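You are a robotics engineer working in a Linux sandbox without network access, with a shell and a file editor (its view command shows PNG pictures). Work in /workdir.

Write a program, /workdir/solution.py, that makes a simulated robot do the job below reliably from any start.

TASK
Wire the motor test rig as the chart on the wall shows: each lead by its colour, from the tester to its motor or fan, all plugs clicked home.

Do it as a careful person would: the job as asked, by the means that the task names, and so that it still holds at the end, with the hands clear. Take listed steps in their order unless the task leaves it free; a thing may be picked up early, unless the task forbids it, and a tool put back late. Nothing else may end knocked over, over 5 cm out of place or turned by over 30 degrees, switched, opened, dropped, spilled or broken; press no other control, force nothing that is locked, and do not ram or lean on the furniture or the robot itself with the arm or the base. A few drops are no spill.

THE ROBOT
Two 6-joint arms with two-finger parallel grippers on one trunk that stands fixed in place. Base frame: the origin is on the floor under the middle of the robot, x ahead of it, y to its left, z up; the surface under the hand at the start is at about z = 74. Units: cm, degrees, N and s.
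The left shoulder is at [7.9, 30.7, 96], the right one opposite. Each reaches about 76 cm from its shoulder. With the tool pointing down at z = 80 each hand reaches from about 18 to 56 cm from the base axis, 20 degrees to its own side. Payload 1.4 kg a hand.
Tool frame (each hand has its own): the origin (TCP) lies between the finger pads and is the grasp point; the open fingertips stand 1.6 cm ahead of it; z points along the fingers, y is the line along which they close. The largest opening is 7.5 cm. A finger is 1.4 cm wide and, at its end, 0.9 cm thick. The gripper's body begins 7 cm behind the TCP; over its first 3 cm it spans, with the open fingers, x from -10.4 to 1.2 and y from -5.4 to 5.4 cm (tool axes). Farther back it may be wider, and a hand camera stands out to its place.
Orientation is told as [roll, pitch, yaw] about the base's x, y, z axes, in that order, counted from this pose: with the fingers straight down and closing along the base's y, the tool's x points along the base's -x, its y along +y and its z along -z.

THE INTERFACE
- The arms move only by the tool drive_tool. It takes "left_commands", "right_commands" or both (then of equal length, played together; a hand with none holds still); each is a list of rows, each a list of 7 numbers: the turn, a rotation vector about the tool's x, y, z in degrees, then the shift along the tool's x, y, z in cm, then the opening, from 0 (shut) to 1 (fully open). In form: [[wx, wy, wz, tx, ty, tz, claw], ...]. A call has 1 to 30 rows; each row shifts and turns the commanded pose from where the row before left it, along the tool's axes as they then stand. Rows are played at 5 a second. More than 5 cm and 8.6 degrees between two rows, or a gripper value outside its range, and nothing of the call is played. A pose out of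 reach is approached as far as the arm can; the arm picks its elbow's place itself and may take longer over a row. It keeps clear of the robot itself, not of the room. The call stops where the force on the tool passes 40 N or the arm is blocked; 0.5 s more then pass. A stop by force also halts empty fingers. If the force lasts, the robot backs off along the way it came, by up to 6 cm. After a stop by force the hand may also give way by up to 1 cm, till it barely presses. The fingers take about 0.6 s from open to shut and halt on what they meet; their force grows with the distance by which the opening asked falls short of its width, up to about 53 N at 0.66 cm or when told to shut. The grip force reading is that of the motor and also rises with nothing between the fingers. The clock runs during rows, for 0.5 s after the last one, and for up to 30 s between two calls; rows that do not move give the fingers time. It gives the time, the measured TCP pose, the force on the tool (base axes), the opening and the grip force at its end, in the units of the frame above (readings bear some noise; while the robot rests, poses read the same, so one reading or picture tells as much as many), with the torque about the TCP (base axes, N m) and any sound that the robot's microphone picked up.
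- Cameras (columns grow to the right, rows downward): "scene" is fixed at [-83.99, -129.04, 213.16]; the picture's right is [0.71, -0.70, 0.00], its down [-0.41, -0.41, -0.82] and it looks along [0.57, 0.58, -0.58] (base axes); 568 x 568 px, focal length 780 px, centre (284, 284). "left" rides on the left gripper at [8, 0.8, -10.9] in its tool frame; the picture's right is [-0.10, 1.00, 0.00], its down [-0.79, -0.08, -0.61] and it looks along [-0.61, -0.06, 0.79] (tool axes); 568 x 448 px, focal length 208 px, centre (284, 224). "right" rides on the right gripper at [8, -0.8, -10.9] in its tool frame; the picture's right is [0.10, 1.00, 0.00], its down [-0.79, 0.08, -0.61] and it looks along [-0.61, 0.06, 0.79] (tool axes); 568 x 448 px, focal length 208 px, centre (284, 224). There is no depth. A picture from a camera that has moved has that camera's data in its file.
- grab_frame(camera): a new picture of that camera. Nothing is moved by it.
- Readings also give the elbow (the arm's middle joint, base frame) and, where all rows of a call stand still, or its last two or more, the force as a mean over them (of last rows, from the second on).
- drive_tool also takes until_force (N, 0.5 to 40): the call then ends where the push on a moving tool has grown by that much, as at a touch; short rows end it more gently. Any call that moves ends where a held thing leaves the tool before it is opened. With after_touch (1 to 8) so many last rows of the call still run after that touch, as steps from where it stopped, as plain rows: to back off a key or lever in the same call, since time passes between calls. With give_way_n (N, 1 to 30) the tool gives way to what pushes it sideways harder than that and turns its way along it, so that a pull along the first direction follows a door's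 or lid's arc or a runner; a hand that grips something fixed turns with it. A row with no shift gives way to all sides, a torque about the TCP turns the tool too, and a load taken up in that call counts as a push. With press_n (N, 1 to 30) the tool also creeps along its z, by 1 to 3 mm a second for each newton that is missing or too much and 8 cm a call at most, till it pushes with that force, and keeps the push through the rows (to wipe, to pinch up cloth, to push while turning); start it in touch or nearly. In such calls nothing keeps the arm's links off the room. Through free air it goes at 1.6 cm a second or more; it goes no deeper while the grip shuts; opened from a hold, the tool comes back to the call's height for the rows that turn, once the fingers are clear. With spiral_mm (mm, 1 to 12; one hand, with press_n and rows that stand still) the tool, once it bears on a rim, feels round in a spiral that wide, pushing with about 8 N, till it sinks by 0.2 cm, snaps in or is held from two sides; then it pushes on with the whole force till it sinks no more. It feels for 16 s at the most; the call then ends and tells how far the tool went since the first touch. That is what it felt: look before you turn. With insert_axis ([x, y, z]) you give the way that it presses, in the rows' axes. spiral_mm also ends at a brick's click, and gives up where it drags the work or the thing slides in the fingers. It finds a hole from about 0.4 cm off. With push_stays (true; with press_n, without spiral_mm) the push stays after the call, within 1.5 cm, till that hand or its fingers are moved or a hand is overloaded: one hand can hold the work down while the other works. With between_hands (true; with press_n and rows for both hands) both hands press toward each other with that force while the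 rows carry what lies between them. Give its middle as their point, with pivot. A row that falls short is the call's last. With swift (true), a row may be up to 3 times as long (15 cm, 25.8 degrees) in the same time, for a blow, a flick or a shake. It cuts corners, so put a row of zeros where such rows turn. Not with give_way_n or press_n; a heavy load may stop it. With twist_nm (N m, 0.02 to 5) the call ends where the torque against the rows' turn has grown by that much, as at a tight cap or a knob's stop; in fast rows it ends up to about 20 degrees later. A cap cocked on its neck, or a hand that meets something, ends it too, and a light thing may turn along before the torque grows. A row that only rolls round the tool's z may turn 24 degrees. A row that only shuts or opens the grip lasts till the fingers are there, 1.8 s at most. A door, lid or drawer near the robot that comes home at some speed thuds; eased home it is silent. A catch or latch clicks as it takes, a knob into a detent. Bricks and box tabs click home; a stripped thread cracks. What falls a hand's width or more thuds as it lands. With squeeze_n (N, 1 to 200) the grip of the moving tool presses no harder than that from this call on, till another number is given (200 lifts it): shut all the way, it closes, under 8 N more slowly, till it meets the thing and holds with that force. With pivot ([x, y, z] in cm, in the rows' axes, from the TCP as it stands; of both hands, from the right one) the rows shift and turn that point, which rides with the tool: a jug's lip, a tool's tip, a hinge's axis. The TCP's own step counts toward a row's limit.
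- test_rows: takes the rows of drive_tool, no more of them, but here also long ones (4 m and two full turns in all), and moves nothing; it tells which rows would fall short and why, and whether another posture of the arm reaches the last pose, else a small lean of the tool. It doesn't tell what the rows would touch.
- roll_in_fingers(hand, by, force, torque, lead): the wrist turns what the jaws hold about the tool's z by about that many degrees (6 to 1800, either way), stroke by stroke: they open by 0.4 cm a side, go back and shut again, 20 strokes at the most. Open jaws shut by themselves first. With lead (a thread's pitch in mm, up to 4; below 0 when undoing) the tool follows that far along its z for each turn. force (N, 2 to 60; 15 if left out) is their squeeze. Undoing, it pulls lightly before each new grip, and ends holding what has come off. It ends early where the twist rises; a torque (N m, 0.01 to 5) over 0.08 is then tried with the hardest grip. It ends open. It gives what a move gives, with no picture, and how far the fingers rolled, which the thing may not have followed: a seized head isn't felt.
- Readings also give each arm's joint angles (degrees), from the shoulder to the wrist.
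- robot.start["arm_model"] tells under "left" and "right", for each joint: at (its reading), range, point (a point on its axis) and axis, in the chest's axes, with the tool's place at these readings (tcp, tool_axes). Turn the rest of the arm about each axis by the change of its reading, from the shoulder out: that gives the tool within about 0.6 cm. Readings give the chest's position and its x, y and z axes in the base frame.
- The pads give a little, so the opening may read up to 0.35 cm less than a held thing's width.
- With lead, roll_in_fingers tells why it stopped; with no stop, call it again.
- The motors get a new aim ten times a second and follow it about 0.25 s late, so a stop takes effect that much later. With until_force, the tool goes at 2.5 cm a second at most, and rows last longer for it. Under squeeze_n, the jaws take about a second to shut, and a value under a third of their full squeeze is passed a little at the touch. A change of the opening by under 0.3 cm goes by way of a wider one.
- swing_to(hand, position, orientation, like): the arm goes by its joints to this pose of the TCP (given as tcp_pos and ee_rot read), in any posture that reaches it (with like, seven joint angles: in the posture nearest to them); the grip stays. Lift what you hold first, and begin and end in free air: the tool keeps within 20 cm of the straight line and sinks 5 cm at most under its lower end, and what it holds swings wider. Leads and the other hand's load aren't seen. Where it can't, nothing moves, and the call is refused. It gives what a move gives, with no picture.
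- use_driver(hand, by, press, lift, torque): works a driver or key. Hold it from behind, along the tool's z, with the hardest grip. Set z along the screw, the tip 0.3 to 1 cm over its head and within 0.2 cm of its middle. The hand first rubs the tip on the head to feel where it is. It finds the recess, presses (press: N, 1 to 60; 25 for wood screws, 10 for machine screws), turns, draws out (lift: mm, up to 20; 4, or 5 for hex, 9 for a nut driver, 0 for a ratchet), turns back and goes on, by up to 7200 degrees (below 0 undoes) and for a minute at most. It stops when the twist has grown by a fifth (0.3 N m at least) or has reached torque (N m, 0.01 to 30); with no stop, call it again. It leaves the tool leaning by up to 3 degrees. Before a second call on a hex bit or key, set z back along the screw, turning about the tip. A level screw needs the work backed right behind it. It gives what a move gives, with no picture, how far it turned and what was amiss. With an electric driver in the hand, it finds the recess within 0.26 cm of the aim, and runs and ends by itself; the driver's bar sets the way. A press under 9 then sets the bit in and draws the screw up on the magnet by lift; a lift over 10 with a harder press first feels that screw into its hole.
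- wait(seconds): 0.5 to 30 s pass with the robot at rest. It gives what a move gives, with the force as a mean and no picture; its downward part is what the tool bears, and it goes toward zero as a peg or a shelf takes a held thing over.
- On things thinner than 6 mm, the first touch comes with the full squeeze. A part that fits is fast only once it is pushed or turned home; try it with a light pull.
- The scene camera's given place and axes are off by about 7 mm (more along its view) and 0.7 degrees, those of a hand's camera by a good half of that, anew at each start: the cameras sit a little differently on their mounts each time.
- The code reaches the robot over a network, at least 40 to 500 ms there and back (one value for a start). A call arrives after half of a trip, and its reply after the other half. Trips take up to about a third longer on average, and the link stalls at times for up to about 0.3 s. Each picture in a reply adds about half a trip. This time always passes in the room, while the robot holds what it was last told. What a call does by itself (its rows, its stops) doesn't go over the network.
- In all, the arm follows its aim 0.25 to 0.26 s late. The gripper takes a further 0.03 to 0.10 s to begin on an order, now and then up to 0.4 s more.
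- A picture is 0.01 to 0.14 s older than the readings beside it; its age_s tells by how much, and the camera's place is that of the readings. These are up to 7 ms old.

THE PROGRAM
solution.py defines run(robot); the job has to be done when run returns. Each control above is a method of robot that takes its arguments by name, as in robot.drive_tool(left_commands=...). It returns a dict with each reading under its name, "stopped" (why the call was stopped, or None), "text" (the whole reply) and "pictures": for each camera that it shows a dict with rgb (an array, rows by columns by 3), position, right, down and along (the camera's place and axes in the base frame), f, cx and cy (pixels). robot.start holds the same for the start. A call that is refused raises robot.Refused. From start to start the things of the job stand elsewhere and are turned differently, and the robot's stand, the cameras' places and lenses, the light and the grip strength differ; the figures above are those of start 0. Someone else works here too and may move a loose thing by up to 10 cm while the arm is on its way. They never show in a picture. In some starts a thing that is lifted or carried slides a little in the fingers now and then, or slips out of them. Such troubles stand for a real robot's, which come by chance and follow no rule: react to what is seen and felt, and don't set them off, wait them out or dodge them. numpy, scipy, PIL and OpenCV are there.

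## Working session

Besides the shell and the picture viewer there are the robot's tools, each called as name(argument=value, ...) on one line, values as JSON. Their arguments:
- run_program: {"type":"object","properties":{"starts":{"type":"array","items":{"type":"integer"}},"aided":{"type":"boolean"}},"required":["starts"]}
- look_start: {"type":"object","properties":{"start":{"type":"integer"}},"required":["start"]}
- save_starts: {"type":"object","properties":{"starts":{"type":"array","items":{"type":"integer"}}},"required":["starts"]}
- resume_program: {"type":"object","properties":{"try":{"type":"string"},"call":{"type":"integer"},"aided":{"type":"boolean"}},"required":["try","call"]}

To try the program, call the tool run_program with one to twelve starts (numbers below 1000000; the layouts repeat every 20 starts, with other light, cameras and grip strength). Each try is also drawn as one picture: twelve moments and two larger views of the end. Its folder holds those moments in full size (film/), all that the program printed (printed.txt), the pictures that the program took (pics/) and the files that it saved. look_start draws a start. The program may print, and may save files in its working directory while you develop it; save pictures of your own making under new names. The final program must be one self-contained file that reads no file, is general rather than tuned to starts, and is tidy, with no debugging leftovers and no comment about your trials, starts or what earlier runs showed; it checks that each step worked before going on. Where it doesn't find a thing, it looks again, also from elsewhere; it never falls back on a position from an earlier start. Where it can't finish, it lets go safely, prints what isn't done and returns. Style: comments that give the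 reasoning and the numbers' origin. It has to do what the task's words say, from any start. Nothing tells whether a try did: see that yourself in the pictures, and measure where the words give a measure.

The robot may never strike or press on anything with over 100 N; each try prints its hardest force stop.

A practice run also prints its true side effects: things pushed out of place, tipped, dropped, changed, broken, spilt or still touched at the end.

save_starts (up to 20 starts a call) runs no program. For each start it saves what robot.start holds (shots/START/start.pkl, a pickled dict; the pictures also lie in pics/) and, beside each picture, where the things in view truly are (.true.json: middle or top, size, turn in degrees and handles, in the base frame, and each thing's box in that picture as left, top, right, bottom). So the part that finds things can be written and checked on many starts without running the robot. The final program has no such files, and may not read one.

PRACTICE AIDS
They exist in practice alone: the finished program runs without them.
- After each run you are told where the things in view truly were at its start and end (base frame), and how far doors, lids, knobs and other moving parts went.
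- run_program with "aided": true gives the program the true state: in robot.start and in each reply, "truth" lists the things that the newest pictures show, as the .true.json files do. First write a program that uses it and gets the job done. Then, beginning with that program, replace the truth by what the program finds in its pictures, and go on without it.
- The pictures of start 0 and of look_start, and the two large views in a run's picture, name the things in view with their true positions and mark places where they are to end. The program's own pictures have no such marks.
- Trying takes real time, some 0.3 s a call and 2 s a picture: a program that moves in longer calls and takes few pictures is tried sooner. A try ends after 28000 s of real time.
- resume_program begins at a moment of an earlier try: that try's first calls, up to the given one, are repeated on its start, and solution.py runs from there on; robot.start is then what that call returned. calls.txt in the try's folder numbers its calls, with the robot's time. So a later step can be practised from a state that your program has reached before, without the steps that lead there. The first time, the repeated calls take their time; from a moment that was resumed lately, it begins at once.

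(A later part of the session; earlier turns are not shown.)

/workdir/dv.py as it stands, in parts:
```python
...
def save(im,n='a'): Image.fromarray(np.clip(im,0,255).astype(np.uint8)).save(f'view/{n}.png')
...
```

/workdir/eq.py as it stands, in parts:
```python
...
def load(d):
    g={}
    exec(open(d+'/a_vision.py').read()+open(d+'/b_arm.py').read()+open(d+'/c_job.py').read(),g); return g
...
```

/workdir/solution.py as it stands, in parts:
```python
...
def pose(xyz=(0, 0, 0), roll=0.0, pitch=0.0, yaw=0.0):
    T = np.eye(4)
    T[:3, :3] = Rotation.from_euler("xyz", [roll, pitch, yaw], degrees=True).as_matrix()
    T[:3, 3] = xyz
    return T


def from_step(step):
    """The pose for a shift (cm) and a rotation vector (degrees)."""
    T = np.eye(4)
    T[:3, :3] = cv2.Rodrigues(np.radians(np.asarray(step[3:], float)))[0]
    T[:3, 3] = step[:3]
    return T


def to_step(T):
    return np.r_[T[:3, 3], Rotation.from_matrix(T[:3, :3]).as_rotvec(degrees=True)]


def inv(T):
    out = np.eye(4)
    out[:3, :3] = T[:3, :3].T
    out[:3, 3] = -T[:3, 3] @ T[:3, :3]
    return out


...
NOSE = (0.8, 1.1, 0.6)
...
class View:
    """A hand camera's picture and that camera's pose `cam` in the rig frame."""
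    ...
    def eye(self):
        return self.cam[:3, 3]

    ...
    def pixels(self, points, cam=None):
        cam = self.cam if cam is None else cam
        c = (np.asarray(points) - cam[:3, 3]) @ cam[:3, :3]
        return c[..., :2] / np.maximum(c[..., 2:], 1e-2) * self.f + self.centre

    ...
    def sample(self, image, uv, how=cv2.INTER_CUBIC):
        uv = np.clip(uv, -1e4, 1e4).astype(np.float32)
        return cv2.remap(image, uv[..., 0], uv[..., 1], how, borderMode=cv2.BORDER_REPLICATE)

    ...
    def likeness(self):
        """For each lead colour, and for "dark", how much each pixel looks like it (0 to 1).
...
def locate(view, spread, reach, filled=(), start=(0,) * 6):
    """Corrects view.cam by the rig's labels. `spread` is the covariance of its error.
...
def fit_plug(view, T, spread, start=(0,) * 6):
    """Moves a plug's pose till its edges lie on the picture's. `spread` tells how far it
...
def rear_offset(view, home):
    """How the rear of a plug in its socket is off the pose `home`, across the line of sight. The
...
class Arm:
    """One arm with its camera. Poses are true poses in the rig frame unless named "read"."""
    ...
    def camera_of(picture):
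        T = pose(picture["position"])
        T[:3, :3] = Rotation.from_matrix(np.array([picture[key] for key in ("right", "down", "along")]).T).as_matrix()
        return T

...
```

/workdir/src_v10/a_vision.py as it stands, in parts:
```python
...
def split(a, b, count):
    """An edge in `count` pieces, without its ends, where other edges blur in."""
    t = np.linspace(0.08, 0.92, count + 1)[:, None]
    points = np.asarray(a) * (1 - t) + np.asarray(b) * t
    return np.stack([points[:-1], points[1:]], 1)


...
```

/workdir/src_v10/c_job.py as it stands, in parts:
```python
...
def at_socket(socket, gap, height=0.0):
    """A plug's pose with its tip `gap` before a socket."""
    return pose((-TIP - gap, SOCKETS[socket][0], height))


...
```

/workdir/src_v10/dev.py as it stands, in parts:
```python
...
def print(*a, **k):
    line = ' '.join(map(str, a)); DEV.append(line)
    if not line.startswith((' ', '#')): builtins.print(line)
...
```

View /workdir/view/a.png

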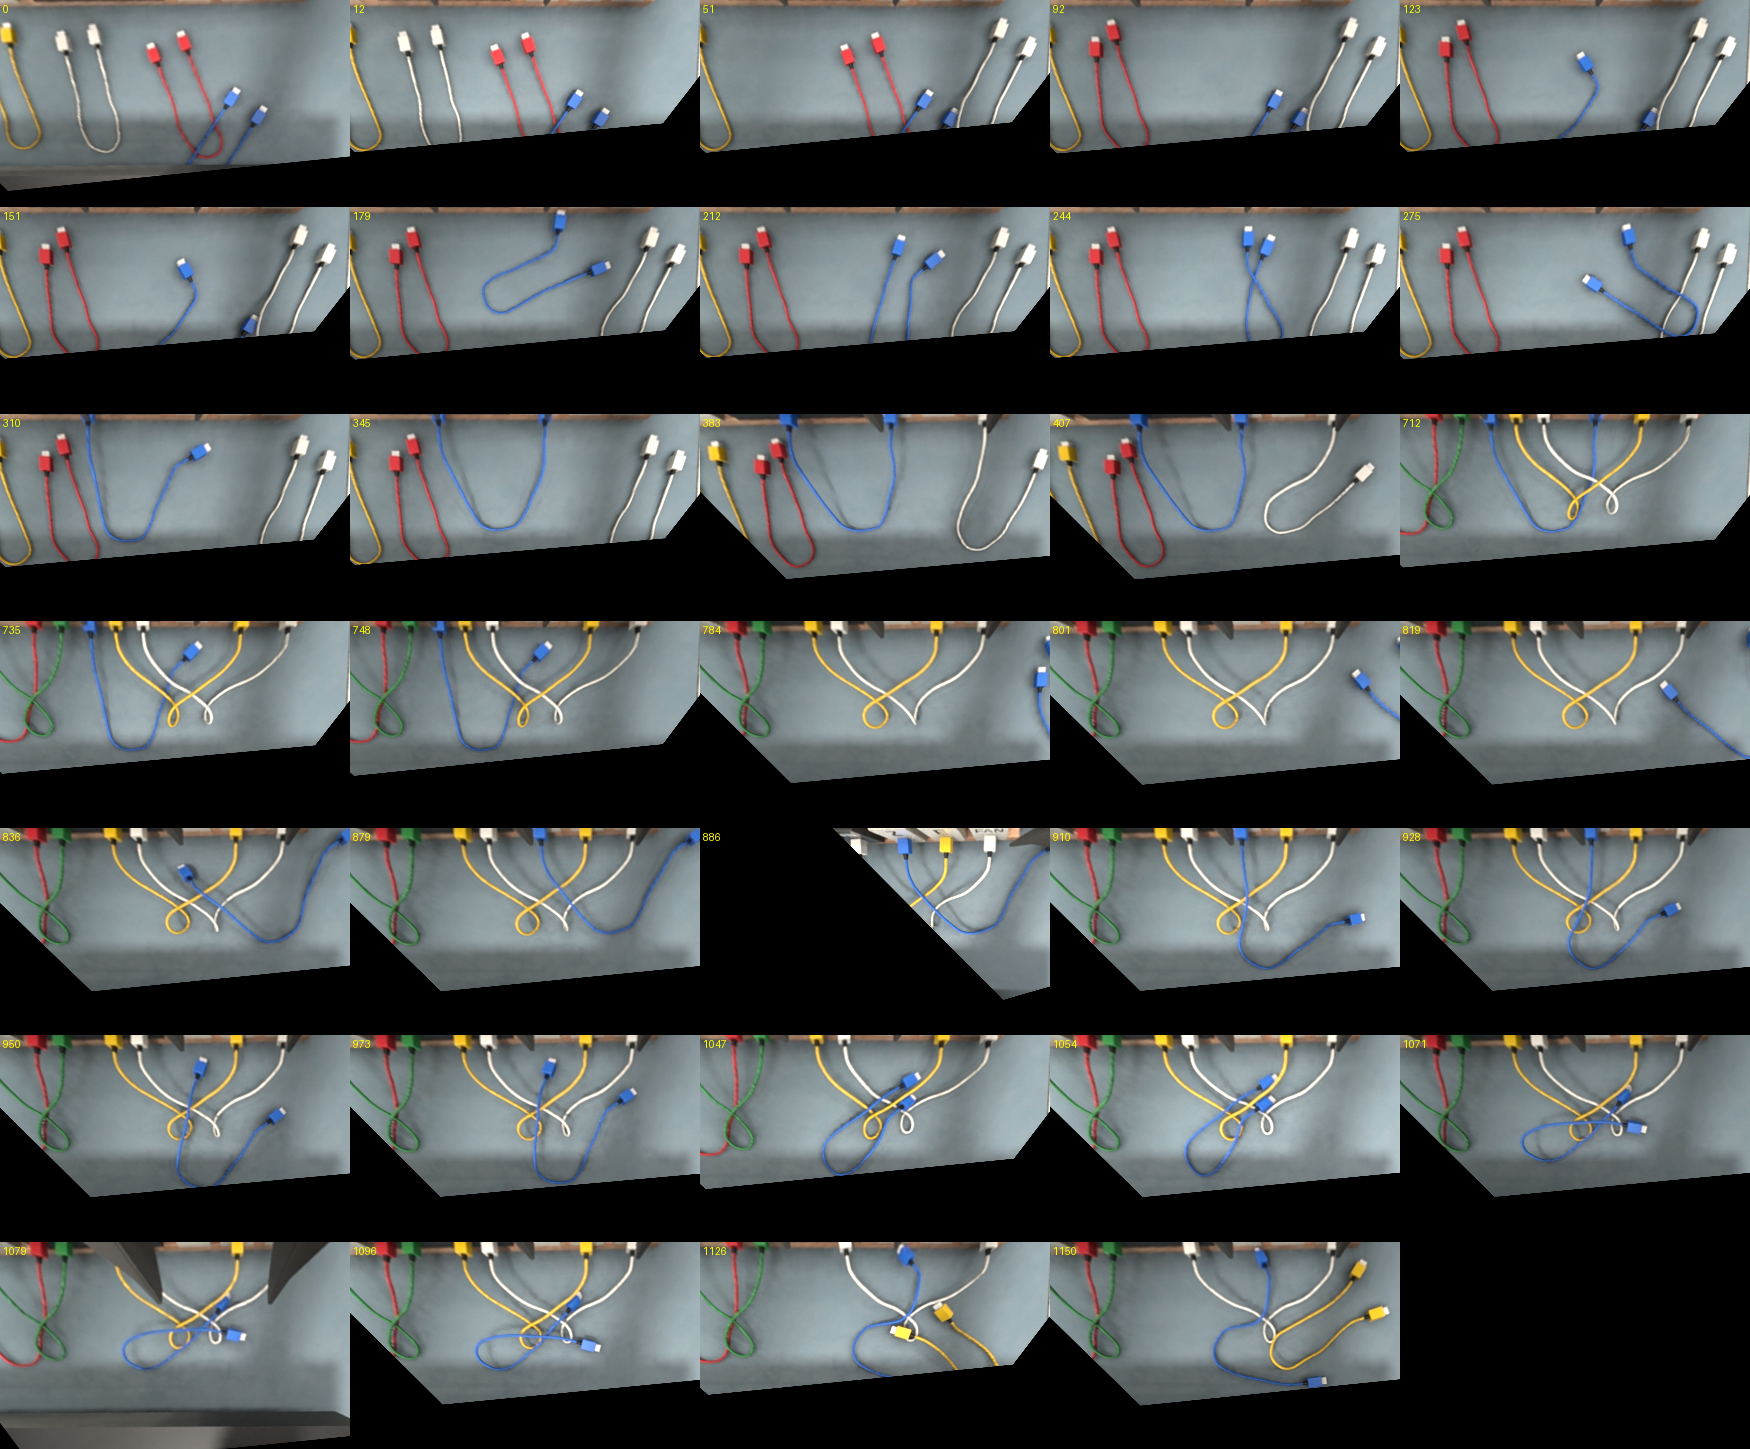

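```bash
cd /workdir && cat > seq.py <<'EOF'
import glob, sys, json
from PIL import Image, ImageDraw
run=sys.argv[1]; lo,hi=int(sys.argv[2]),int(sys.argv[3])
fs=[f for f in sorted(glob.glob(f'runs/{run}/pics/*.png'), key=lambda f:int(f.split('/')[-1].split('_')[0])) if lo<=int(f.split('/')[-1].split('_')[0])<=hi]
W,H=440,347; C=4
m=Image.new('RGB',(W*C,H*((len(fs)+C-1)//C)))
for k,f in enumerate(fs):
    im=Image.open(f).convert('RGB').rotate(180).resize((W,H)); j=json.load(open(f[:-4]+'.json'))
    ImageDraw.Draw(im).text((3,3),f.split('/')[-1]+' '+str(j['position']),fill=(255,255,0)); m.paste(im,((k%C)*W,(k//C)*H))
m.save('view/a.png'); print(len(fs))
EOF
python3 seq.py 036_start633 690 736; sed -n 650,705p runs/036_start633/calls.txt | awk '{printf "%s:%s:%s  ",$1,$2,$4}'; echo; sed -n 150,333p src/b_arm.py
```

```text
14
650:1202.6:drive_tool  651:1203.1:grab_frame  652:1205.4:drive_tool  653:1205.9:grab_frame  654:1208.0:drive_tool  655:1208.5:grab_frame  656:1209.7:test_rows  657:1210.2:test_rows  658:1212.8:drive_tool  659:1213.2:grab_frame  660:1215.9:drive_tool  661:1216.5:grab_frame  662:1218.3:drive_tool  663:1218.7:grab_frame  664:1220.6:drive_tool  665:1221.2:grab_frame  666:1222.6:drive_tool  667:1223.9:drive_tool  668:1227.3:drive_tool  669:1228.3:test_rows  670:1231.7:drive_tool  671:1232.1:grab_frame  672:1234.2:drive_tool  673:1235.6:drive_tool  674:1237.2:drive_tool  675:1239.3:drive_tool  676:1239.8:grab_frame  677:1241.9:drive_tool  678:1242.4:grab_frame  679:1244.0:test_rows  680:1247.5:drive_tool  681:1248.1:grab_frame  682:1252.1:drive_tool  683:1252.6:grab_frame  684:1254.7:drive_tool  685:1256.4:drive_tool  686:1258.9:drive_tool  687:1260.2:swing_to  688:1260.7:grab_frame  689:1262.8:drive_tool  690:1263.3:grab_frame  691:1266.2:drive_tool  692:1266.6:grab_frame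  693:1268.6:test_rows  694:1272.2:drive_tool  695:1272.8:grab_frame  696:1276.8:drive_tool  697:1277.3:grab_frame  698:1279.2:drive_tool  699:1279.7:grab_frame  700:1281.2:drive_tool  701:1281.7:grab_frame  702:1283.3:drive_tool  703:1284.9:drive_tool  704:1291.9:drive_tool  705:1294.7:drive_tool  
        self.chain = Chain(start["arm_model"][side], chest)
        self.latched = 0  # latches heard to take during this arm's calls, less those heard to open
        self.take(start)
        self.command = self.seen_from = self.read
        self.claw = 1.0
        self.given_mount = self.mount = inv(self.read) @ self.camera_of(start["pictures"][side])
        self.calibrated = False
        self.adrift = False          # whether a stop has made the commanded pose uncertain
        self.correction = np.eye(4)  # by which the last look moved the tool's estimate

    @staticmethod
    def camera_of(picture):
        T = pose(picture["position"])
        T[:3, :3] = Rotation.from_matrix(np.array([picture[key] for key in ("right", "down", "along")]).T).as_matrix()
        return T

    def listen(self, reply):
        """A latch takes with a "snap" and is pulled open with a "pop"."""
        heard = str(reply.get("heard"))
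        self.latched += heard.count("snap") - heard.count("pop")
        return reply

    def take(self, reply):
        """Notes a reply's readings."""
        self.listen(reply)
        self.width = reply[self.side + "_width"]
        self.bearing = reply[self.side + "_wrist_force"][2]  # N upward; friction alone gives up to 5
        self.posture = reply[self.side + "_joint angles"]
        self.angles = np.array(self.posture, float)[self.chain.used]
        self.set_read(pose(reply[self.side + "_tcp_pos"], *reply[self.side + "_ee_rot"]) @ DOWN)

    def set_read(self, read):
        self.read = read
        self.angles, _ = self.chain.inverse(read, self.angles)  # finer than the joints' own readings

    @property
    def tool(self):
        return self.estimate.tool(self, self.angles)

    def read_for(self, tool):
        """What the arm reads when the tool truly has this pose."""
        angles, miss = self.estimate.angles(self, tool)
        return self.chain.forward(angles)[0] if miss < 0.01 else self.estimate.rig @ tool

    def strain(self, *tools):
        """0 for poses well within reach, up to 1 near a joint's limit or with the arm
        stretched (where the hand can't be steered finely), and infinite beyond."""
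        worst = 0
        for tool in tools:
            angles, miss = self.estimate.angles(self, tool)
            room = np.minimum(angles - self.chain.limits[:, 0], self.chain.limits[:, 1] - angles)
            room[2] = min(room[2], angles[2] - 35)  # under 35 degrees the elbow is nearly straight
            if miss > 0.01 or room.min() < 3:
                return np.inf
            worst = max(worst, ramp(room.min(), 18, 3))
        return worst

    def aloft(self, held, place):
        """The tool's pose that holds a plug as high as `place`, with its lead hanging over that place,
        or None. The higher and farther off, the more the hand has to lean and to point away from
        the shoulder. The cable leaves the plug backward and comes down some 5.5 cm behind it."""
        dx, dy, _ = place - apply(inv(self.estimate.rig) @ self.chain.chest, self.chain.points[0])
        for share, lean in ((0.3, 55), (0.6, 60), (1, 70)):
            T = pose(pitch=-lean, yaw=share * np.degrees(np.arctan2(dy, dx))) @ DOWN @ held
            T[:3, 3] = place + 5.5 * T[:3, 0] * (1, 1, 0)
            if self.strain(T @ inv(held)) < 0.8:
                return T @ inv(held)
        return None

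    def rows(self, goals, step, turn):
        """Rows of at most `step` cm and `turn` degrees, from the commanded pose along straight
        lines through these read poses."""
        rows, start = [], self.command
        for goal in goals:
            rotation, shift = to_step(inv(start) @ goal)[3:], goal[:3, 3] - start[:3, 3]
            count = int(max(1, np.ceil(np.linalg.norm(shift) / step), np.ceil(np.linalg.norm(rotation) / turn)))
            for _ in range(count):
                row = np.r_[shift / count @ start[:3, :3], rotation / count]
                rows.append([*row[3:].tolist(), *row[:3].tolist(), self.claw])
                start = start @ from_step(row)
        return rows

    def can_go(self, *goals):
        """Whether the arm gets through these poses without meeting the robot or a limit."""
        rows = self.rows([self.read_for(goal) for goal in goals], 30, 60)
        reply = self.listen(self.robot.test_rows(**{self.side + "_commands": rows}))
        return "fall short" not in reply["text"]

    def drive(self, rows, **options):
        """Plays rows and keeps track of the commanded pose. Tells whether all went through."""
        for first in range(0, len(rows), 30):  # the most that a call takes
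            part = rows[first:first + 30]
            reply = self.robot.drive_tool(**{self.side + "_commands": part}, **options)
            self.take(reply)
            for row in part:
                self.command = self.command @ from_step(row[3:6] + row[:3])
            if reply["stopped"] or "out of reach" in reply["text"] or "measured one" in reply["text"]:
                self.command, self.adrift = self.read, True
                return False
        return True

    def go_read(self, *goals, step=3.0, turn=6.0, **options):
        return self.drive(self.rows(goals, step, turn), **options)

    def go(self, *goals, **options):
        return self.go_read(*map(self.read_for, goals), **options)

    def station(self, place):
        """Goes to a place (x, y, z, lean) in free air, given in the base frame for the left arm;
        the right one mirrors it. After a stop the commanded pose is only roughly known, and a
        move by the joints sets it anew."""
        x, y, z, lean = place
        goal = pose((x, y * self.outward, z), pitch=-lean) @ DOWN
        if self.go_read(goal, step=4.0, turn=8.0) and self.adrift:
            try:
                self.take(self.robot.swing_to(hand=self.side, position=goal[:3, 3].tolist(), orientation=[0, -lean, 0],
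                                              like=self.posture))
                self.adrift = False
            except self.robot.Refused:
                pass

    def nudge(self, goal, **options):
        """Moves the command by what the tool is short of the goal, which makes up for friction."""
        return self.go_read(self.command @ inv(self.read) @ self.read_for(goal), step=1.0, **options)

    def rest(self, seconds):
        self.take(self.robot.wait(seconds=seconds))

    def grip(self, opening):
        self.claw = opening / OPENING
        self.drive([[0, 0, 0, 0, 0, 0, self.claw]])

    def braced(self, tool, point, force):
        """The read pose to ask for so that the tool stays at `tool` while it pushes toward the
        sockets with `force` at `point`: each joint is asked beyond by as much as it will yield."""
        angles, _ = self.estimate.angles(self, tool)
        _, J = self.chain.forward(angles)
        turn = self.estimate.rig[:3, :3]
        push, lever = turn[:, 0] * force, turn @ (point - tool[:3, 3])
        torques = (np.degrees(J[:3].T @ push) + J[3:].T @ np.cross(lever, push)) / 100  # N m
        return self.chain.forward(angles + self.YIELD * torques)[0]

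    def press(self, way, home, point, forces=(3, 6, 10, 15)):
        """Slides through the poses `way`, then pushes toward `home` ever harder, till a latch is
        heard or the hand tips, as it does on a flat face. Tells whether the latch holds.
        The last 15 N cover the latch and the joints' friction; more would only bend the wrist."""
        lag, before = self.command @ inv(self.read), self.latched
        going = self.go_read(*(lag @ self.read_for(T) for T in way), step=0.15)
        for force in forces:
            if going and self.latched <= before and np.linalg.norm(to_step(inv(home) @ self.tool)[3:]) < 3:
                going = self.go_read(lag @ self.braced(home, point, force), step=0.3, turn=1.0)
        self.go_read(lag @ self.read_for(home), step=0.6, turn=2.0)
        return self.latched > before

    def picture(self):
        return self.listen(self.robot.grab_frame(camera=self.side))["pictures"][self.side]

    def calibrate(self):
        """Finds the camera's true mount from the fully open fingers."""
        self.rest(0.5)
        picture = self.picture()
        self.given_mount = inv(self.read) @ self.camera_of(picture)
        mount = find_mount(View(picture, self.given_mount), -self.outward)
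        self.calibrated = mount is not None
        self.mount = mount if self.calibrated else self.given_mount

    def look(self, filled=(), held=None, starts=((0, 0, 0, 0),)):
        """A new view, located by the rig's labels where they show. `filled`: the sockets whose
        mouths plugs hide; `held`: the pose of a plug in the hand."""
        picture = self.picture()
        self.set_read(self.camera_of(picture) @ inv(self.given_mount))
        before, moved = self.tool, to_step(inv(self.seen_from) @ self.read)
        self.estimate.forget(self, 0.5 + np.linalg.norm(moved[:3]) + np.linalg.norm(moved[3:]) / 2)
        self.seen_from = self.read
        tool = self.tool
        view = View(picture, tool @ self.mount)
        for side in (1, -1):
            view.cover(apply(tool, (np.array(FINGER_HULL) + (0, self.width / 2, 0)) * (1, side, 1)))
        view.cover(apply(tool, PALM_HULL))
        if held is not None:
            view.cover(apply(tool @ held, PLUG_CORNERS))
        self.estimate.learn(self, self.angles, view, filled, starts)
        self.correction = self.tool @ inv(before)
        return view
```

View /workdir/view/a.png

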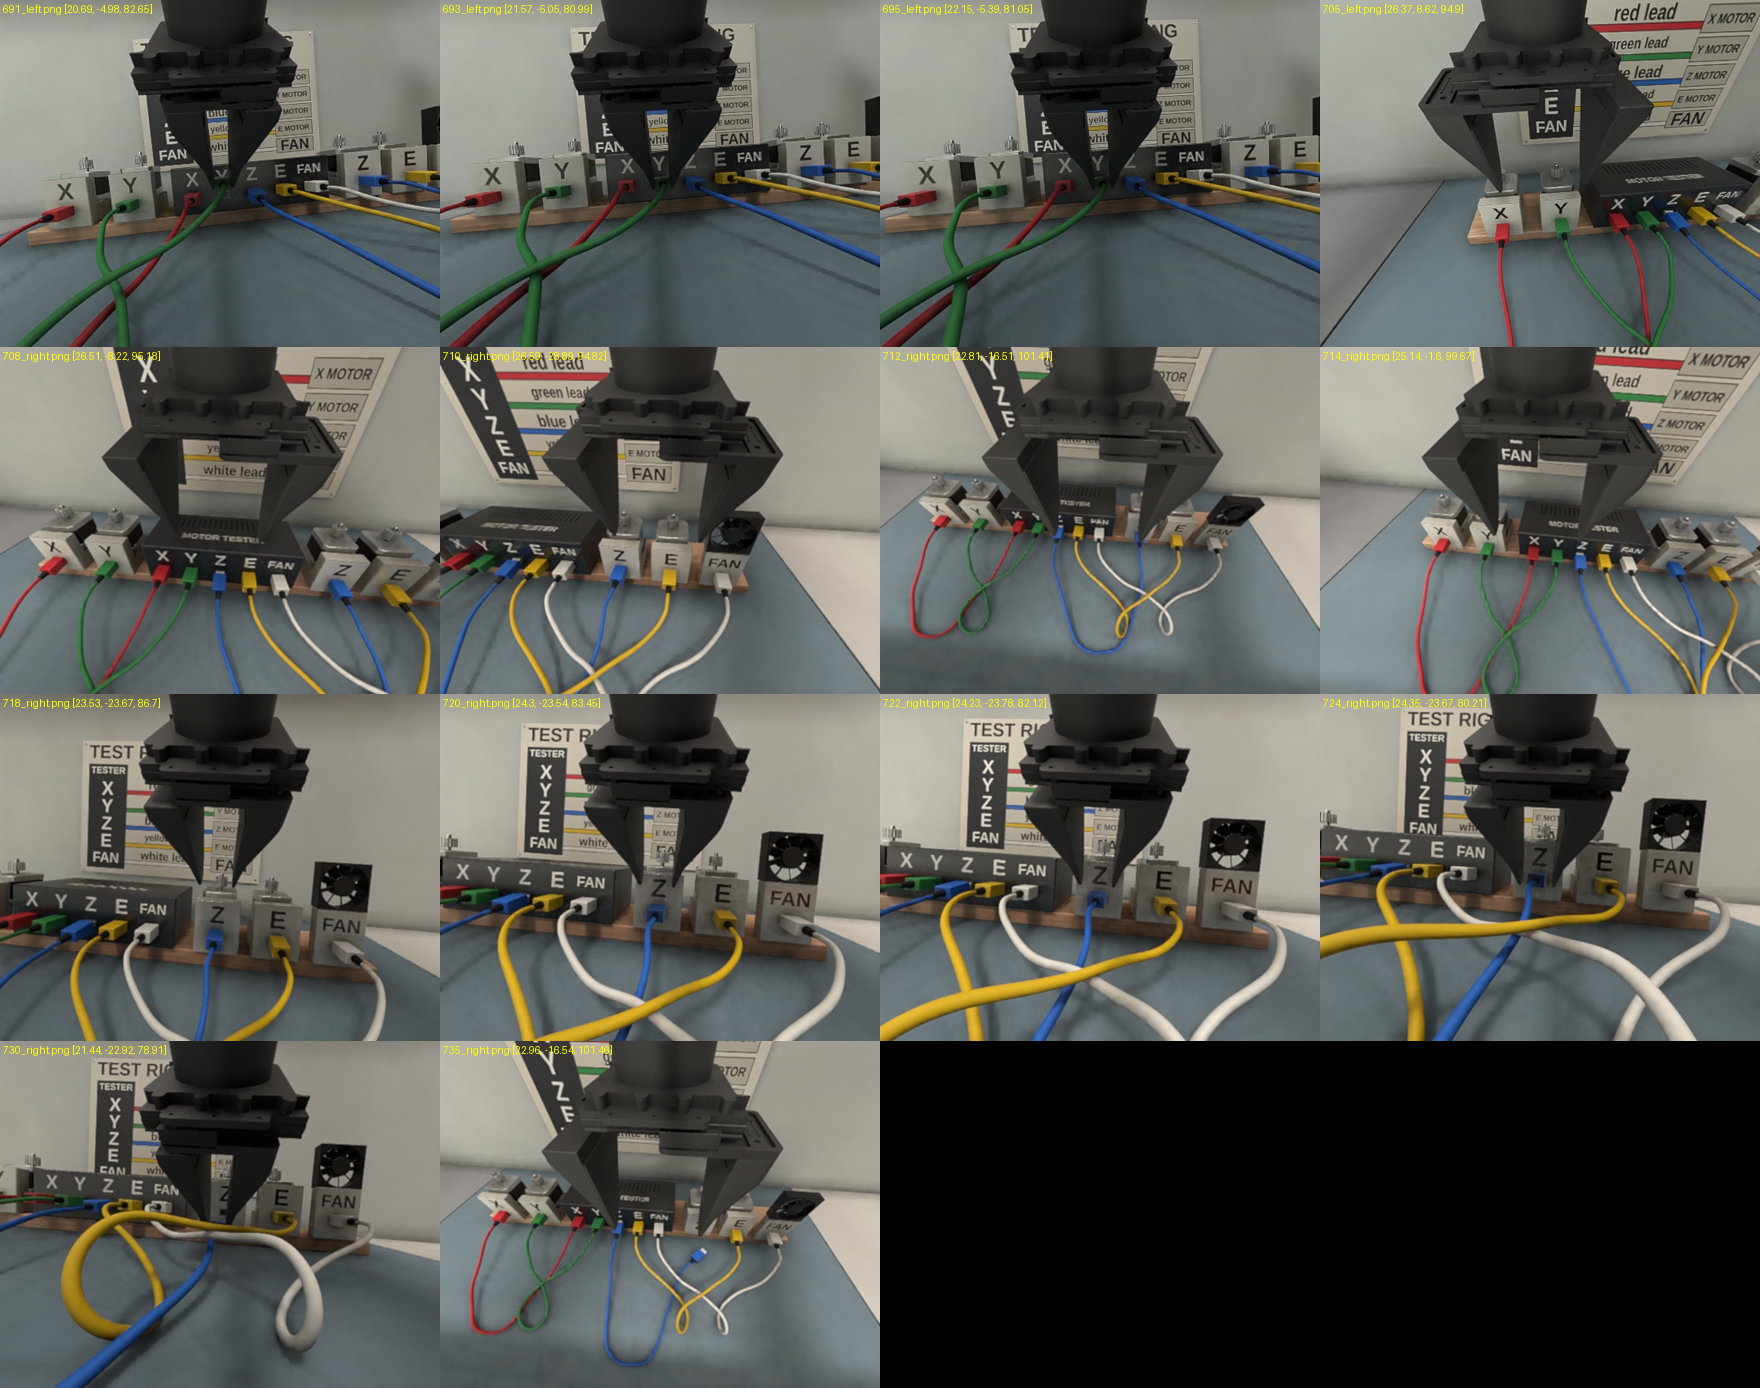

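```bash
cd /workdir && sed -n 330,556p src/a_vision.py | grep -n "^def \|^class " ; grep -n "def rear_offset" -A22 src/a_vision.py; sed -n 1,148p src/b_arm.py | sed -n 55,148p
```

```text
5:def find_mount(view, mirror):
34:def rectangle(width, height):
38:def outlines(socket, part):
52:def drawing(socket, part, blur):
66:def print_at(view, socket, part, softness):
75:def rough_marks(view, reach):
100:def exact_marks(view, filled):
131:def locate(view, spread, reach, filled=(), start=(0,) * 6):
160:def plug_edges(view, T):
181:def fit_plug(view, T, spread, start=(0,) * 6):
197:def colour_match(view, colour, poses, slack=0.0):
227:class Plug:
659:def rear_offset(view, home):
660-    """How the rear of a plug in its socket is off the pose `home`, across the line of sight. The
661-    socket leaves it 3 mm outward and some 8 degrees, so the fit starts from each of those."""
662-    starts = ((0, 0, 0, 0, 0, 0), (-0.3, 0, 0, 0, 0, 0), (-0.1, -0.2, 0, 0, 0, 8), (-0.1, 0.2, 0, 0, 0, -8),
663-              (-0.1, 0, -0.2, 0, -8, 0))
664-    T, _ = max((fit_plug(view, home, (0.3, 0.2, 0.15, 2, 5, 6), start) for start in starts),
665-               key=lambda result: result[1])
666-    rear, wanted = apply(T, (-HALF, 0, 0)), apply(home, (-HALF, 0, 0))
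667-    along = (wanted - view.eye) / np.linalg.norm(wanted - view.eye)
668-    return (rear - wanted) - along * ((rear - wanted) @ along)
669-
670-
671-def colour_share(view, colour, T):
672-    """How much of the body's outline at pose T is filled with this colour."""
673-    inner = np.array(list(itertools.product(np.linspace(-0.42, 0.42, 5), repeat=3))) * BODY
674-    return view.sample(view.likeness[colour], view.pixels(apply(T, inner))[None], cv2.INTER_LINEAR).mean()
675-
676-
677-# --------------------------------------------------------------------------
678-# Cables
679-# --------------------------------------------------------------------------
680-
681-
    RIG, RIG_SPREAD = (50.0, 0.0, 78.0, 0.0), (6.0, 6.0, 0.3, 8.0)
    JOINT_SPREAD = (1.0, 1.5, 1.5, 3.0, 2.0, 3.0)  # adds up to the "2 to 6 degrees" at the tool
    LOCAL_SPREAD = np.array([0.15] * 3 + [0.35] * 3)
    LOCAL_RANGE = 25.0  # cm (or twice as many degrees) of travel in which the remainder changes

    def __init__(self):
        self.x = np.r_[self.RIG, np.zeros(24)]
        self.P = np.diag(np.r_[self.RIG_SPREAD, np.tile(np.r_[self.JOINT_SPREAD, self.LOCAL_SPREAD], 2)] ** 2)
        # Normal equations for the base frame's x along the rig's front: its offset and slope.
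        self.front = np.array([[1e-3, 0, 1e-3 * self.RIG[0]], [0, 400, 0]])

    @staticmethod
    def joints(arm):
        return slice(4 + 12 * arm.index, 10 + 12 * arm.index)

    @staticmethod
    def local(arm):
        return slice(10 + 12 * arm.index, 16 + 12 * arm.index)

    @property
    def rig(self):
        return pose(self.x[:3], yaw=self.x[3])

    def tool(self, arm, angles, x=None):
        """The true tool pose in the rig frame when the joints read `angles`."""
        x = self.x if x is None else x
        return (inv(pose(x[:3], yaw=x[3])) @ arm.chain.forward(angles + x[self.joints(arm)])[0]
                @ from_step(x[self.local(arm)]))

    def angles(self, arm, tool):
        """The joint readings at which the tool truly has this pose, and the miss."""
        angles, miss = arm.chain.inverse(self.rig @ tool @ inv(from_step(self.x[self.local(arm)])))
        return angles - self.x[self.joints(arm)], miss

    def ahead(self, points):
        """The base frame's x of these points. The filter can trade the rig's place against the
        joints' errors by 2 cm; the TCP's reading is good to millimetres, so this goes by that."""
        offset, slope = np.linalg.solve(self.front[:, :2], self.front[:, 2])
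        return points[..., 0] + offset + slope * points[..., 1]

    def forget(self, arm, travel):
        """Lets the remainder at the tool fade with the way that the arm has gone."""
        keep, part = np.exp(-travel / self.LOCAL_RANGE), self.local(arm)
        self.x[part] *= keep
        self.P[part] *= keep
        self.P[:, part] *= keep
        self.P[part, part] += np.diag(self.LOCAL_SPREAD ** 2) * (1 - keep ** 2)

    def learn(self, arm, angles, view, filled, starts):
        """Locates the view, from each of the guesses `starts` for the rig's error, and takes the
        best in. The greater the doubt, the more marks have to agree. Tells whether it worked."""
        expected = view.cam
        _, J = jacobian(lambda x: to_step(inv(expected) @ self.tool(arm, angles, x) @ arm.mount), self.x)
        spread = J @ self.P @ J.T
        doubt = np.sqrt(np.trace(spread[:3, :3])) + 0.4 * np.sqrt(np.trace(spread[3:, 3:]))  # cm at the rig
        best = None
        for start in starts:
            view.cam = expected
            result = locate(view, spread, float(np.clip(2 * doubt, 1.0, 7.0)), filled, J[:, :4] @ start)
            if result and (best is None or result[2] > best[2]):
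                best = result
                if best[2] >= 10:
                    break
        view.located = best is not None and best[2] >= (6 if doubt > 2 else 3)
        view.cam = expected
        if view.located:
            step, left, _ = best
            view.cam = expected @ from_step(step)
            gain = self.P @ J.T @ np.linalg.inv(spread)
            change = gain @ step
            for _ in range(3):  # the first corrections are too large for one linear step
                change += gain @ (step - to_step(inv(expected) @ self.tool(arm, angles, self.x + change) @ arm.mount))
            self.x = self.x + change
            self.P = self.P - gain @ (spread - left) @ gain.T
            x, y, _ = self.tool(arm, angles)[:3, 3]
            self.front += np.outer((1, y), (1, y, arm.read[0, 3] - x))
        return view.located


class Setback(Exception):
    """A step didn't work; the job goes on from a new look."""


class Arm:
    """One arm with its camera. Poses are true poses in the rig frame unless named "read"."""

    # Degrees per N m by which the joints trail their command; the wrist's motors are much the softer.
    YIELD = np.array([0.72] * 3 + [5.7] * 3)

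    def __init__(self, robot, side, estimate):
        self.robot, self.side, self.estimate = robot, side, estimate
        self.index, self.outward = (0, 1) if side == "left" else (1, -1)
        start = robot.start
        chest = pose(start["chest position"])
```

```bash
cd /workdir && python3 - <<'EOF'
import solution as s, numpy as np, json
from PIL import Image
out=[]
for n in ('705_left','708_right','710_right','714_right'):
    f=f'runs/036_start633/pics/{n}'
    pic=json.load(open(f+'.json')); pic['rgb']=np.array(Image.open(f+'.png').convert('RGB'))
    v=s.View(pic,np.eye(4))
    rgb=pic['rgb'][::-1,::-1][200:330,150:420]; lk=v.likeness['blue'][::-1,::-1][200:330,150:420]
    out.append(np.hstack([rgb,np.dstack([lk*255]*3).astype('u1')]))
Image.fromarray(np.vstack(out)).resize((540*3,520*3),Image.NEAREST).save('view/a.png')
EOF
```

```text
(no output)
```

View /workdir/view/a.png

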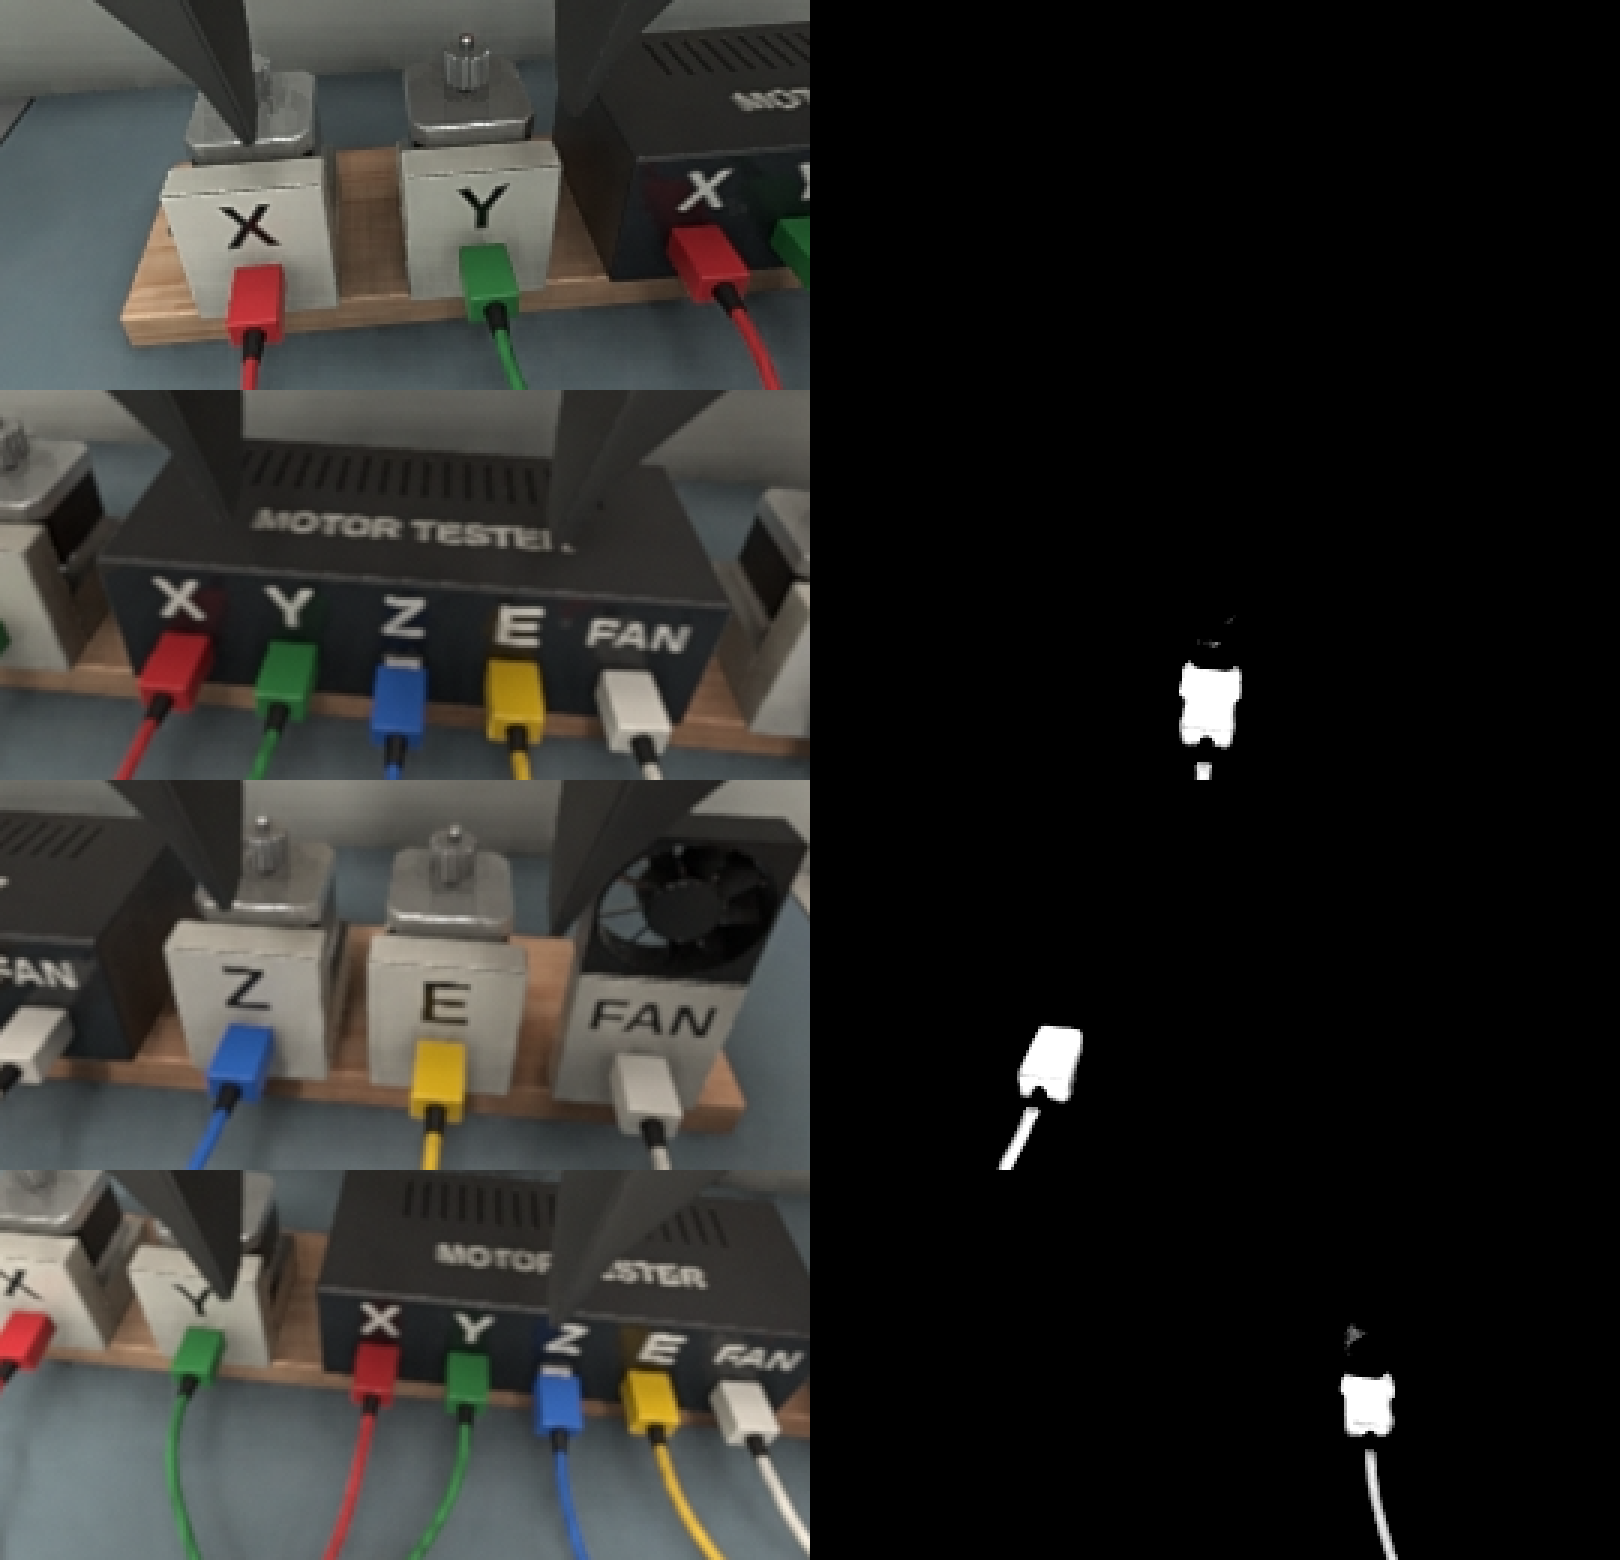

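```bash
cd /workdir && python3 - <<'EOF'
import solution as s, numpy as np, json, cv2
from PIL import Image
for n in ('708_right','714_right'):
    f=f'runs/036_start633/pics/{n}'
    pic=json.load(open(f+'.json')); pic['rgb']=np.array(Image.open(f+'.png').convert('RGB'))
    cam=s.inv(s.pose((40.9,-8.8,78.0)))@s.Arm.camera_of(pic)
    v=s.View(pic,cam)
    for k,(sp,reach) in enumerate(((np.diag([1.5]*3+[3]*3)**2,5.0),(np.diag([.3]*3+[1]*3)**2,1.0))):
        c=v.cam; r=s.locate(v,sp,reach,set(s.SOCKETS)); v.cam=c@s.from_step(r[0]); print(n,r[2],end=' ')
    print()
    for ch,col in zip(s.CHANNELS,s.COLOURS):
        so=('tester',ch); home=s.at_socket(so,-s.NOSE[0])
        m=[v.sample(v.likeness[col],v.pixels([[(0,home[1,3]+a,z) for a in (-.3,0,.3)]]),cv2.INTER_LINEAR).mean().round(2) for z in (0,-0.15,-0.3,-0.5,-1)]
        o=s.rear_offset(v,home)
        T,sc=max((s.fit_plug(v,home,(0.3,0.2,0.15,2,5,6),(x,0,z,0,p,0)) for x in (0,-.3,-.6) for z,p in ((0,0),(-.2,-8),(-.4,-15))),key=lambda r:r[1])
        print(ch,m,o.round(2),np.linalg.norm(o).round(2),s.to_step(s.inv(home)@T).round(2),round(sc,2))
EOF
cat resume.py; sed -n 640,650p runs/036_start633/calls.txt; grep -n "def carry" -A10 src/c_job.py
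```

```text
708_right 9 708_right 9 
X [np.float32(1.0), np.float32(1.0), np.float32(1.0), np.float32(1.0), np.float32(1.0)] [ 0.04 -0.01  0.03] 0.05 [ 0.1   0.    0.02  1.15 -4.18 -1.43] 0.5
Y [np.float32(1.0), np.float32(1.0), np.float32(1.0), np.float32(1.0), np.float32(1.0)] [ 0.03 -0.    0.03] 0.04 [ 0.03 -0.01  0.1   0.88 -3.93 -0.53] 0.52
Z [np.float32(0.0), np.float32(0.32), np.float32(0.92), np.float32(1.0), np.float32(1.0)] [-0.32 -0.05 -0.24] 0.4 [ -0.44  -0.04   0.25   0.32 -22.5    0.46] 0.59
E [np.float32(1.0), np.float32(1.0), np.float32(1.0), np.float32(1.0), np.float32(1.0)] [ 0.01 -0.01  0.01] 0.02 [-0.05  0.04  0.18  0.74 -4.46  1.69] 0.56
FAN [np.float32(1.0), np.float32(1.0), np.float32(1.0), np.float32(1.0), np.float32(1.0)] [ 0.01 -0.08  0.04] 0.09 [-0.07  0.02  0.2  -0.31 -3.03  3.38] 0.54
714_right 8 714_right 8 
X [np.float32(1.0), np.float32(1.0), np.float32(1.0), np.float32(1.0), np.float32(1.0)] [0.02 0.   0.01] 0.03 [ 0.06 -0.05  0.05  0.88 -5.15 -2.93] 0.53
Y [np.float32(1.0), np.float32(1.0), np.float32(1.0), np.float32(1.0), np.float32(1.0)] [ 0.03 -0.02  0.02] 0.04 [ 0.03 -0.01  0.06 -0.59 -2.09  0.12] 0.5
Z [np.float32(0.0), np.float32(0.03), np.float32(0.4), np.float32(0.94), np.float32(1.0)] [-0.32  0.02 -0.21] 0.38 [-0.55  0.03 -0.06  0.52 -0.2  -1.83] 0.59
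E [np.float32(1.0), np.float32(1.0), np.float32(1.0), np.float32(1.0), np.float32(1.0)] [ 0.01 -0.01  0.01] 0.02 [-0.02  0.04  0.1   0.1  -2.72  1.34] 0.6
FAN [np.float32(1.0), np.float32(1.0), np.float32(1.0), np.float32(1.0), np.float32(1.0)] [-0.   -0.07  0.04] 0.08 [-0.01  0.    0.16 -1.24 -6.71  3.91] 0.55
MODEL = {'left': {'at': [-20.15, 5.69, 0.0, 94.83, 79.4, 90.56, -20.03], 'range': [[-148.0, 173.0], [-88.0, 118.0], [0.0, 0.0], [2.0, 175.0], [-88.0, 88.0], [2.0, 178.0], [-118.0, 118.0]], 'point': [[6.0, 30.0, -4.09], [7.88, 30.69, 0.0], [7.88, 30.69, 0.0], [10.33, 31.59, 26.27], [33.98, 40.26, 27.7], [37.69, 41.63, 20.3], [33.98, 40.3, 16.77]], 'axis': [[0.0, 0.0, -1.0], [-0.3445, 0.9388, 0.0], [0.0, 0.0, 0.0], [-0.3445, 0.9388, 0.0], [-0.3445, 0.9388, 0.0], [0.9388, 0.3445, 0.0014], [0.002, -0.0096, 1.0]], 'slides': [False, False, False, False, False, False, False], 'tcp': [29.55, 40.42, 3.68], 'tool_axes': [[-1.0, -0.0021, 0.002], [-0.0021, 1.0, 0.0096], [-0.002, 0.0096, -1.0]]}, 'right': {'at': [10.87, 6.21, 0.0, 93.86, 79.73, 89.72, 10.68], 'range': [[-148.0, 173.0], [-88.0, 118.0], [0.0, 0.0], [2.0, 175.0], [-88.0, 88.0], [2.0, 178.0], [-118.0, 118.0]], 'point': [[6.0, -30.0, -4.09], [7.96, -29.62, 0.0], [7.96, -29.62, 0.0], [10.77, -29.08, 26.25], [35.49, -24.33, 27.87], [39.39, -23.59, 20.48], [35.52, -24.31, 16.94]], 'axis': [[0.0, 0.0, 1.0], [-0.1887, 0.982, 0.0], [0.0, 0.0, 0.0], [-0.1887, 0.982, 0.0], [-0.1887, 0.982, 0.0], [-0.982, -0.1887, -0.0035], [0.0025, 0.0055, -1.0]], 'slides': [False, False, False, False, False, False, False], 'tcp': [31.15, -24.25, 3.83], 'tool_axes': [[-1.0, -0.0034, -0.0025], [-0.0034, 1.0, 0.0055], [0.0025, 0.0055, -1.0]]}}
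_spy = Spy.__init__
def _spy_init(s, robot):
    _spy(s, robot)
    if robot.start.get('t', 0) > 1 or 'arm_model' not in robot.start or 'left' not in robot.start.get('pictures', {}) or 'right' not in robot.start.get('pictures', {}):
        r = dict(robot.wait(seconds=0.5)); r.setdefault('arm_model', robot.start.get('arm_model', MODEL))
        r['pictures'] = {k: robot.grab_frame(camera=k)['pictures'][k] for k in ('left', 'right')}
        s.start = r
Spy.__init__ = _spy_init
_begin = Job.begin
def _b(self):
    _begin(self)
    self.filled = set(SOCKETS); self.arms[0].latched = 100
    self.inspect(); self.setbacks.clear(); self.fumbles.clear()
    self.arms[0].latched = len(self.filled) - self.arms[1].latched
    print('resumed with', sorted(self.filled))
Job.begin = _b
640 1182.3 s drive_tool
641 1184.5 s drive_tool
642 1186.7 s drive_tool
643 1188.1 s drive_tool
644 1189.5 s drive_tool
645 1191.5 s drive_tool
646 1192.0 s grab_frame
647 1195.5 s drive_tool
648 1199.2 s drive_tool
649 1199.6 s grab_frame
650 1202.6 s drive_tool
666:    def carry(self, arm, way, step=2.5):
667-        """Moves the held plug through these poses. If it slips out, the fingers close further."""
668-        width = arm.width
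669-        through = arm.go(*(T @ inv(self.held[1]) for T in way), step=step)
670-        if arm.width < width - 0.3:
671-            self.held = None
672-            raise Setback("the plug slipped out")
673-        if not through:
674-            raise Setback("the hand was stopped on its way")
675-
676-    def arc(self, arm, *ending):
```

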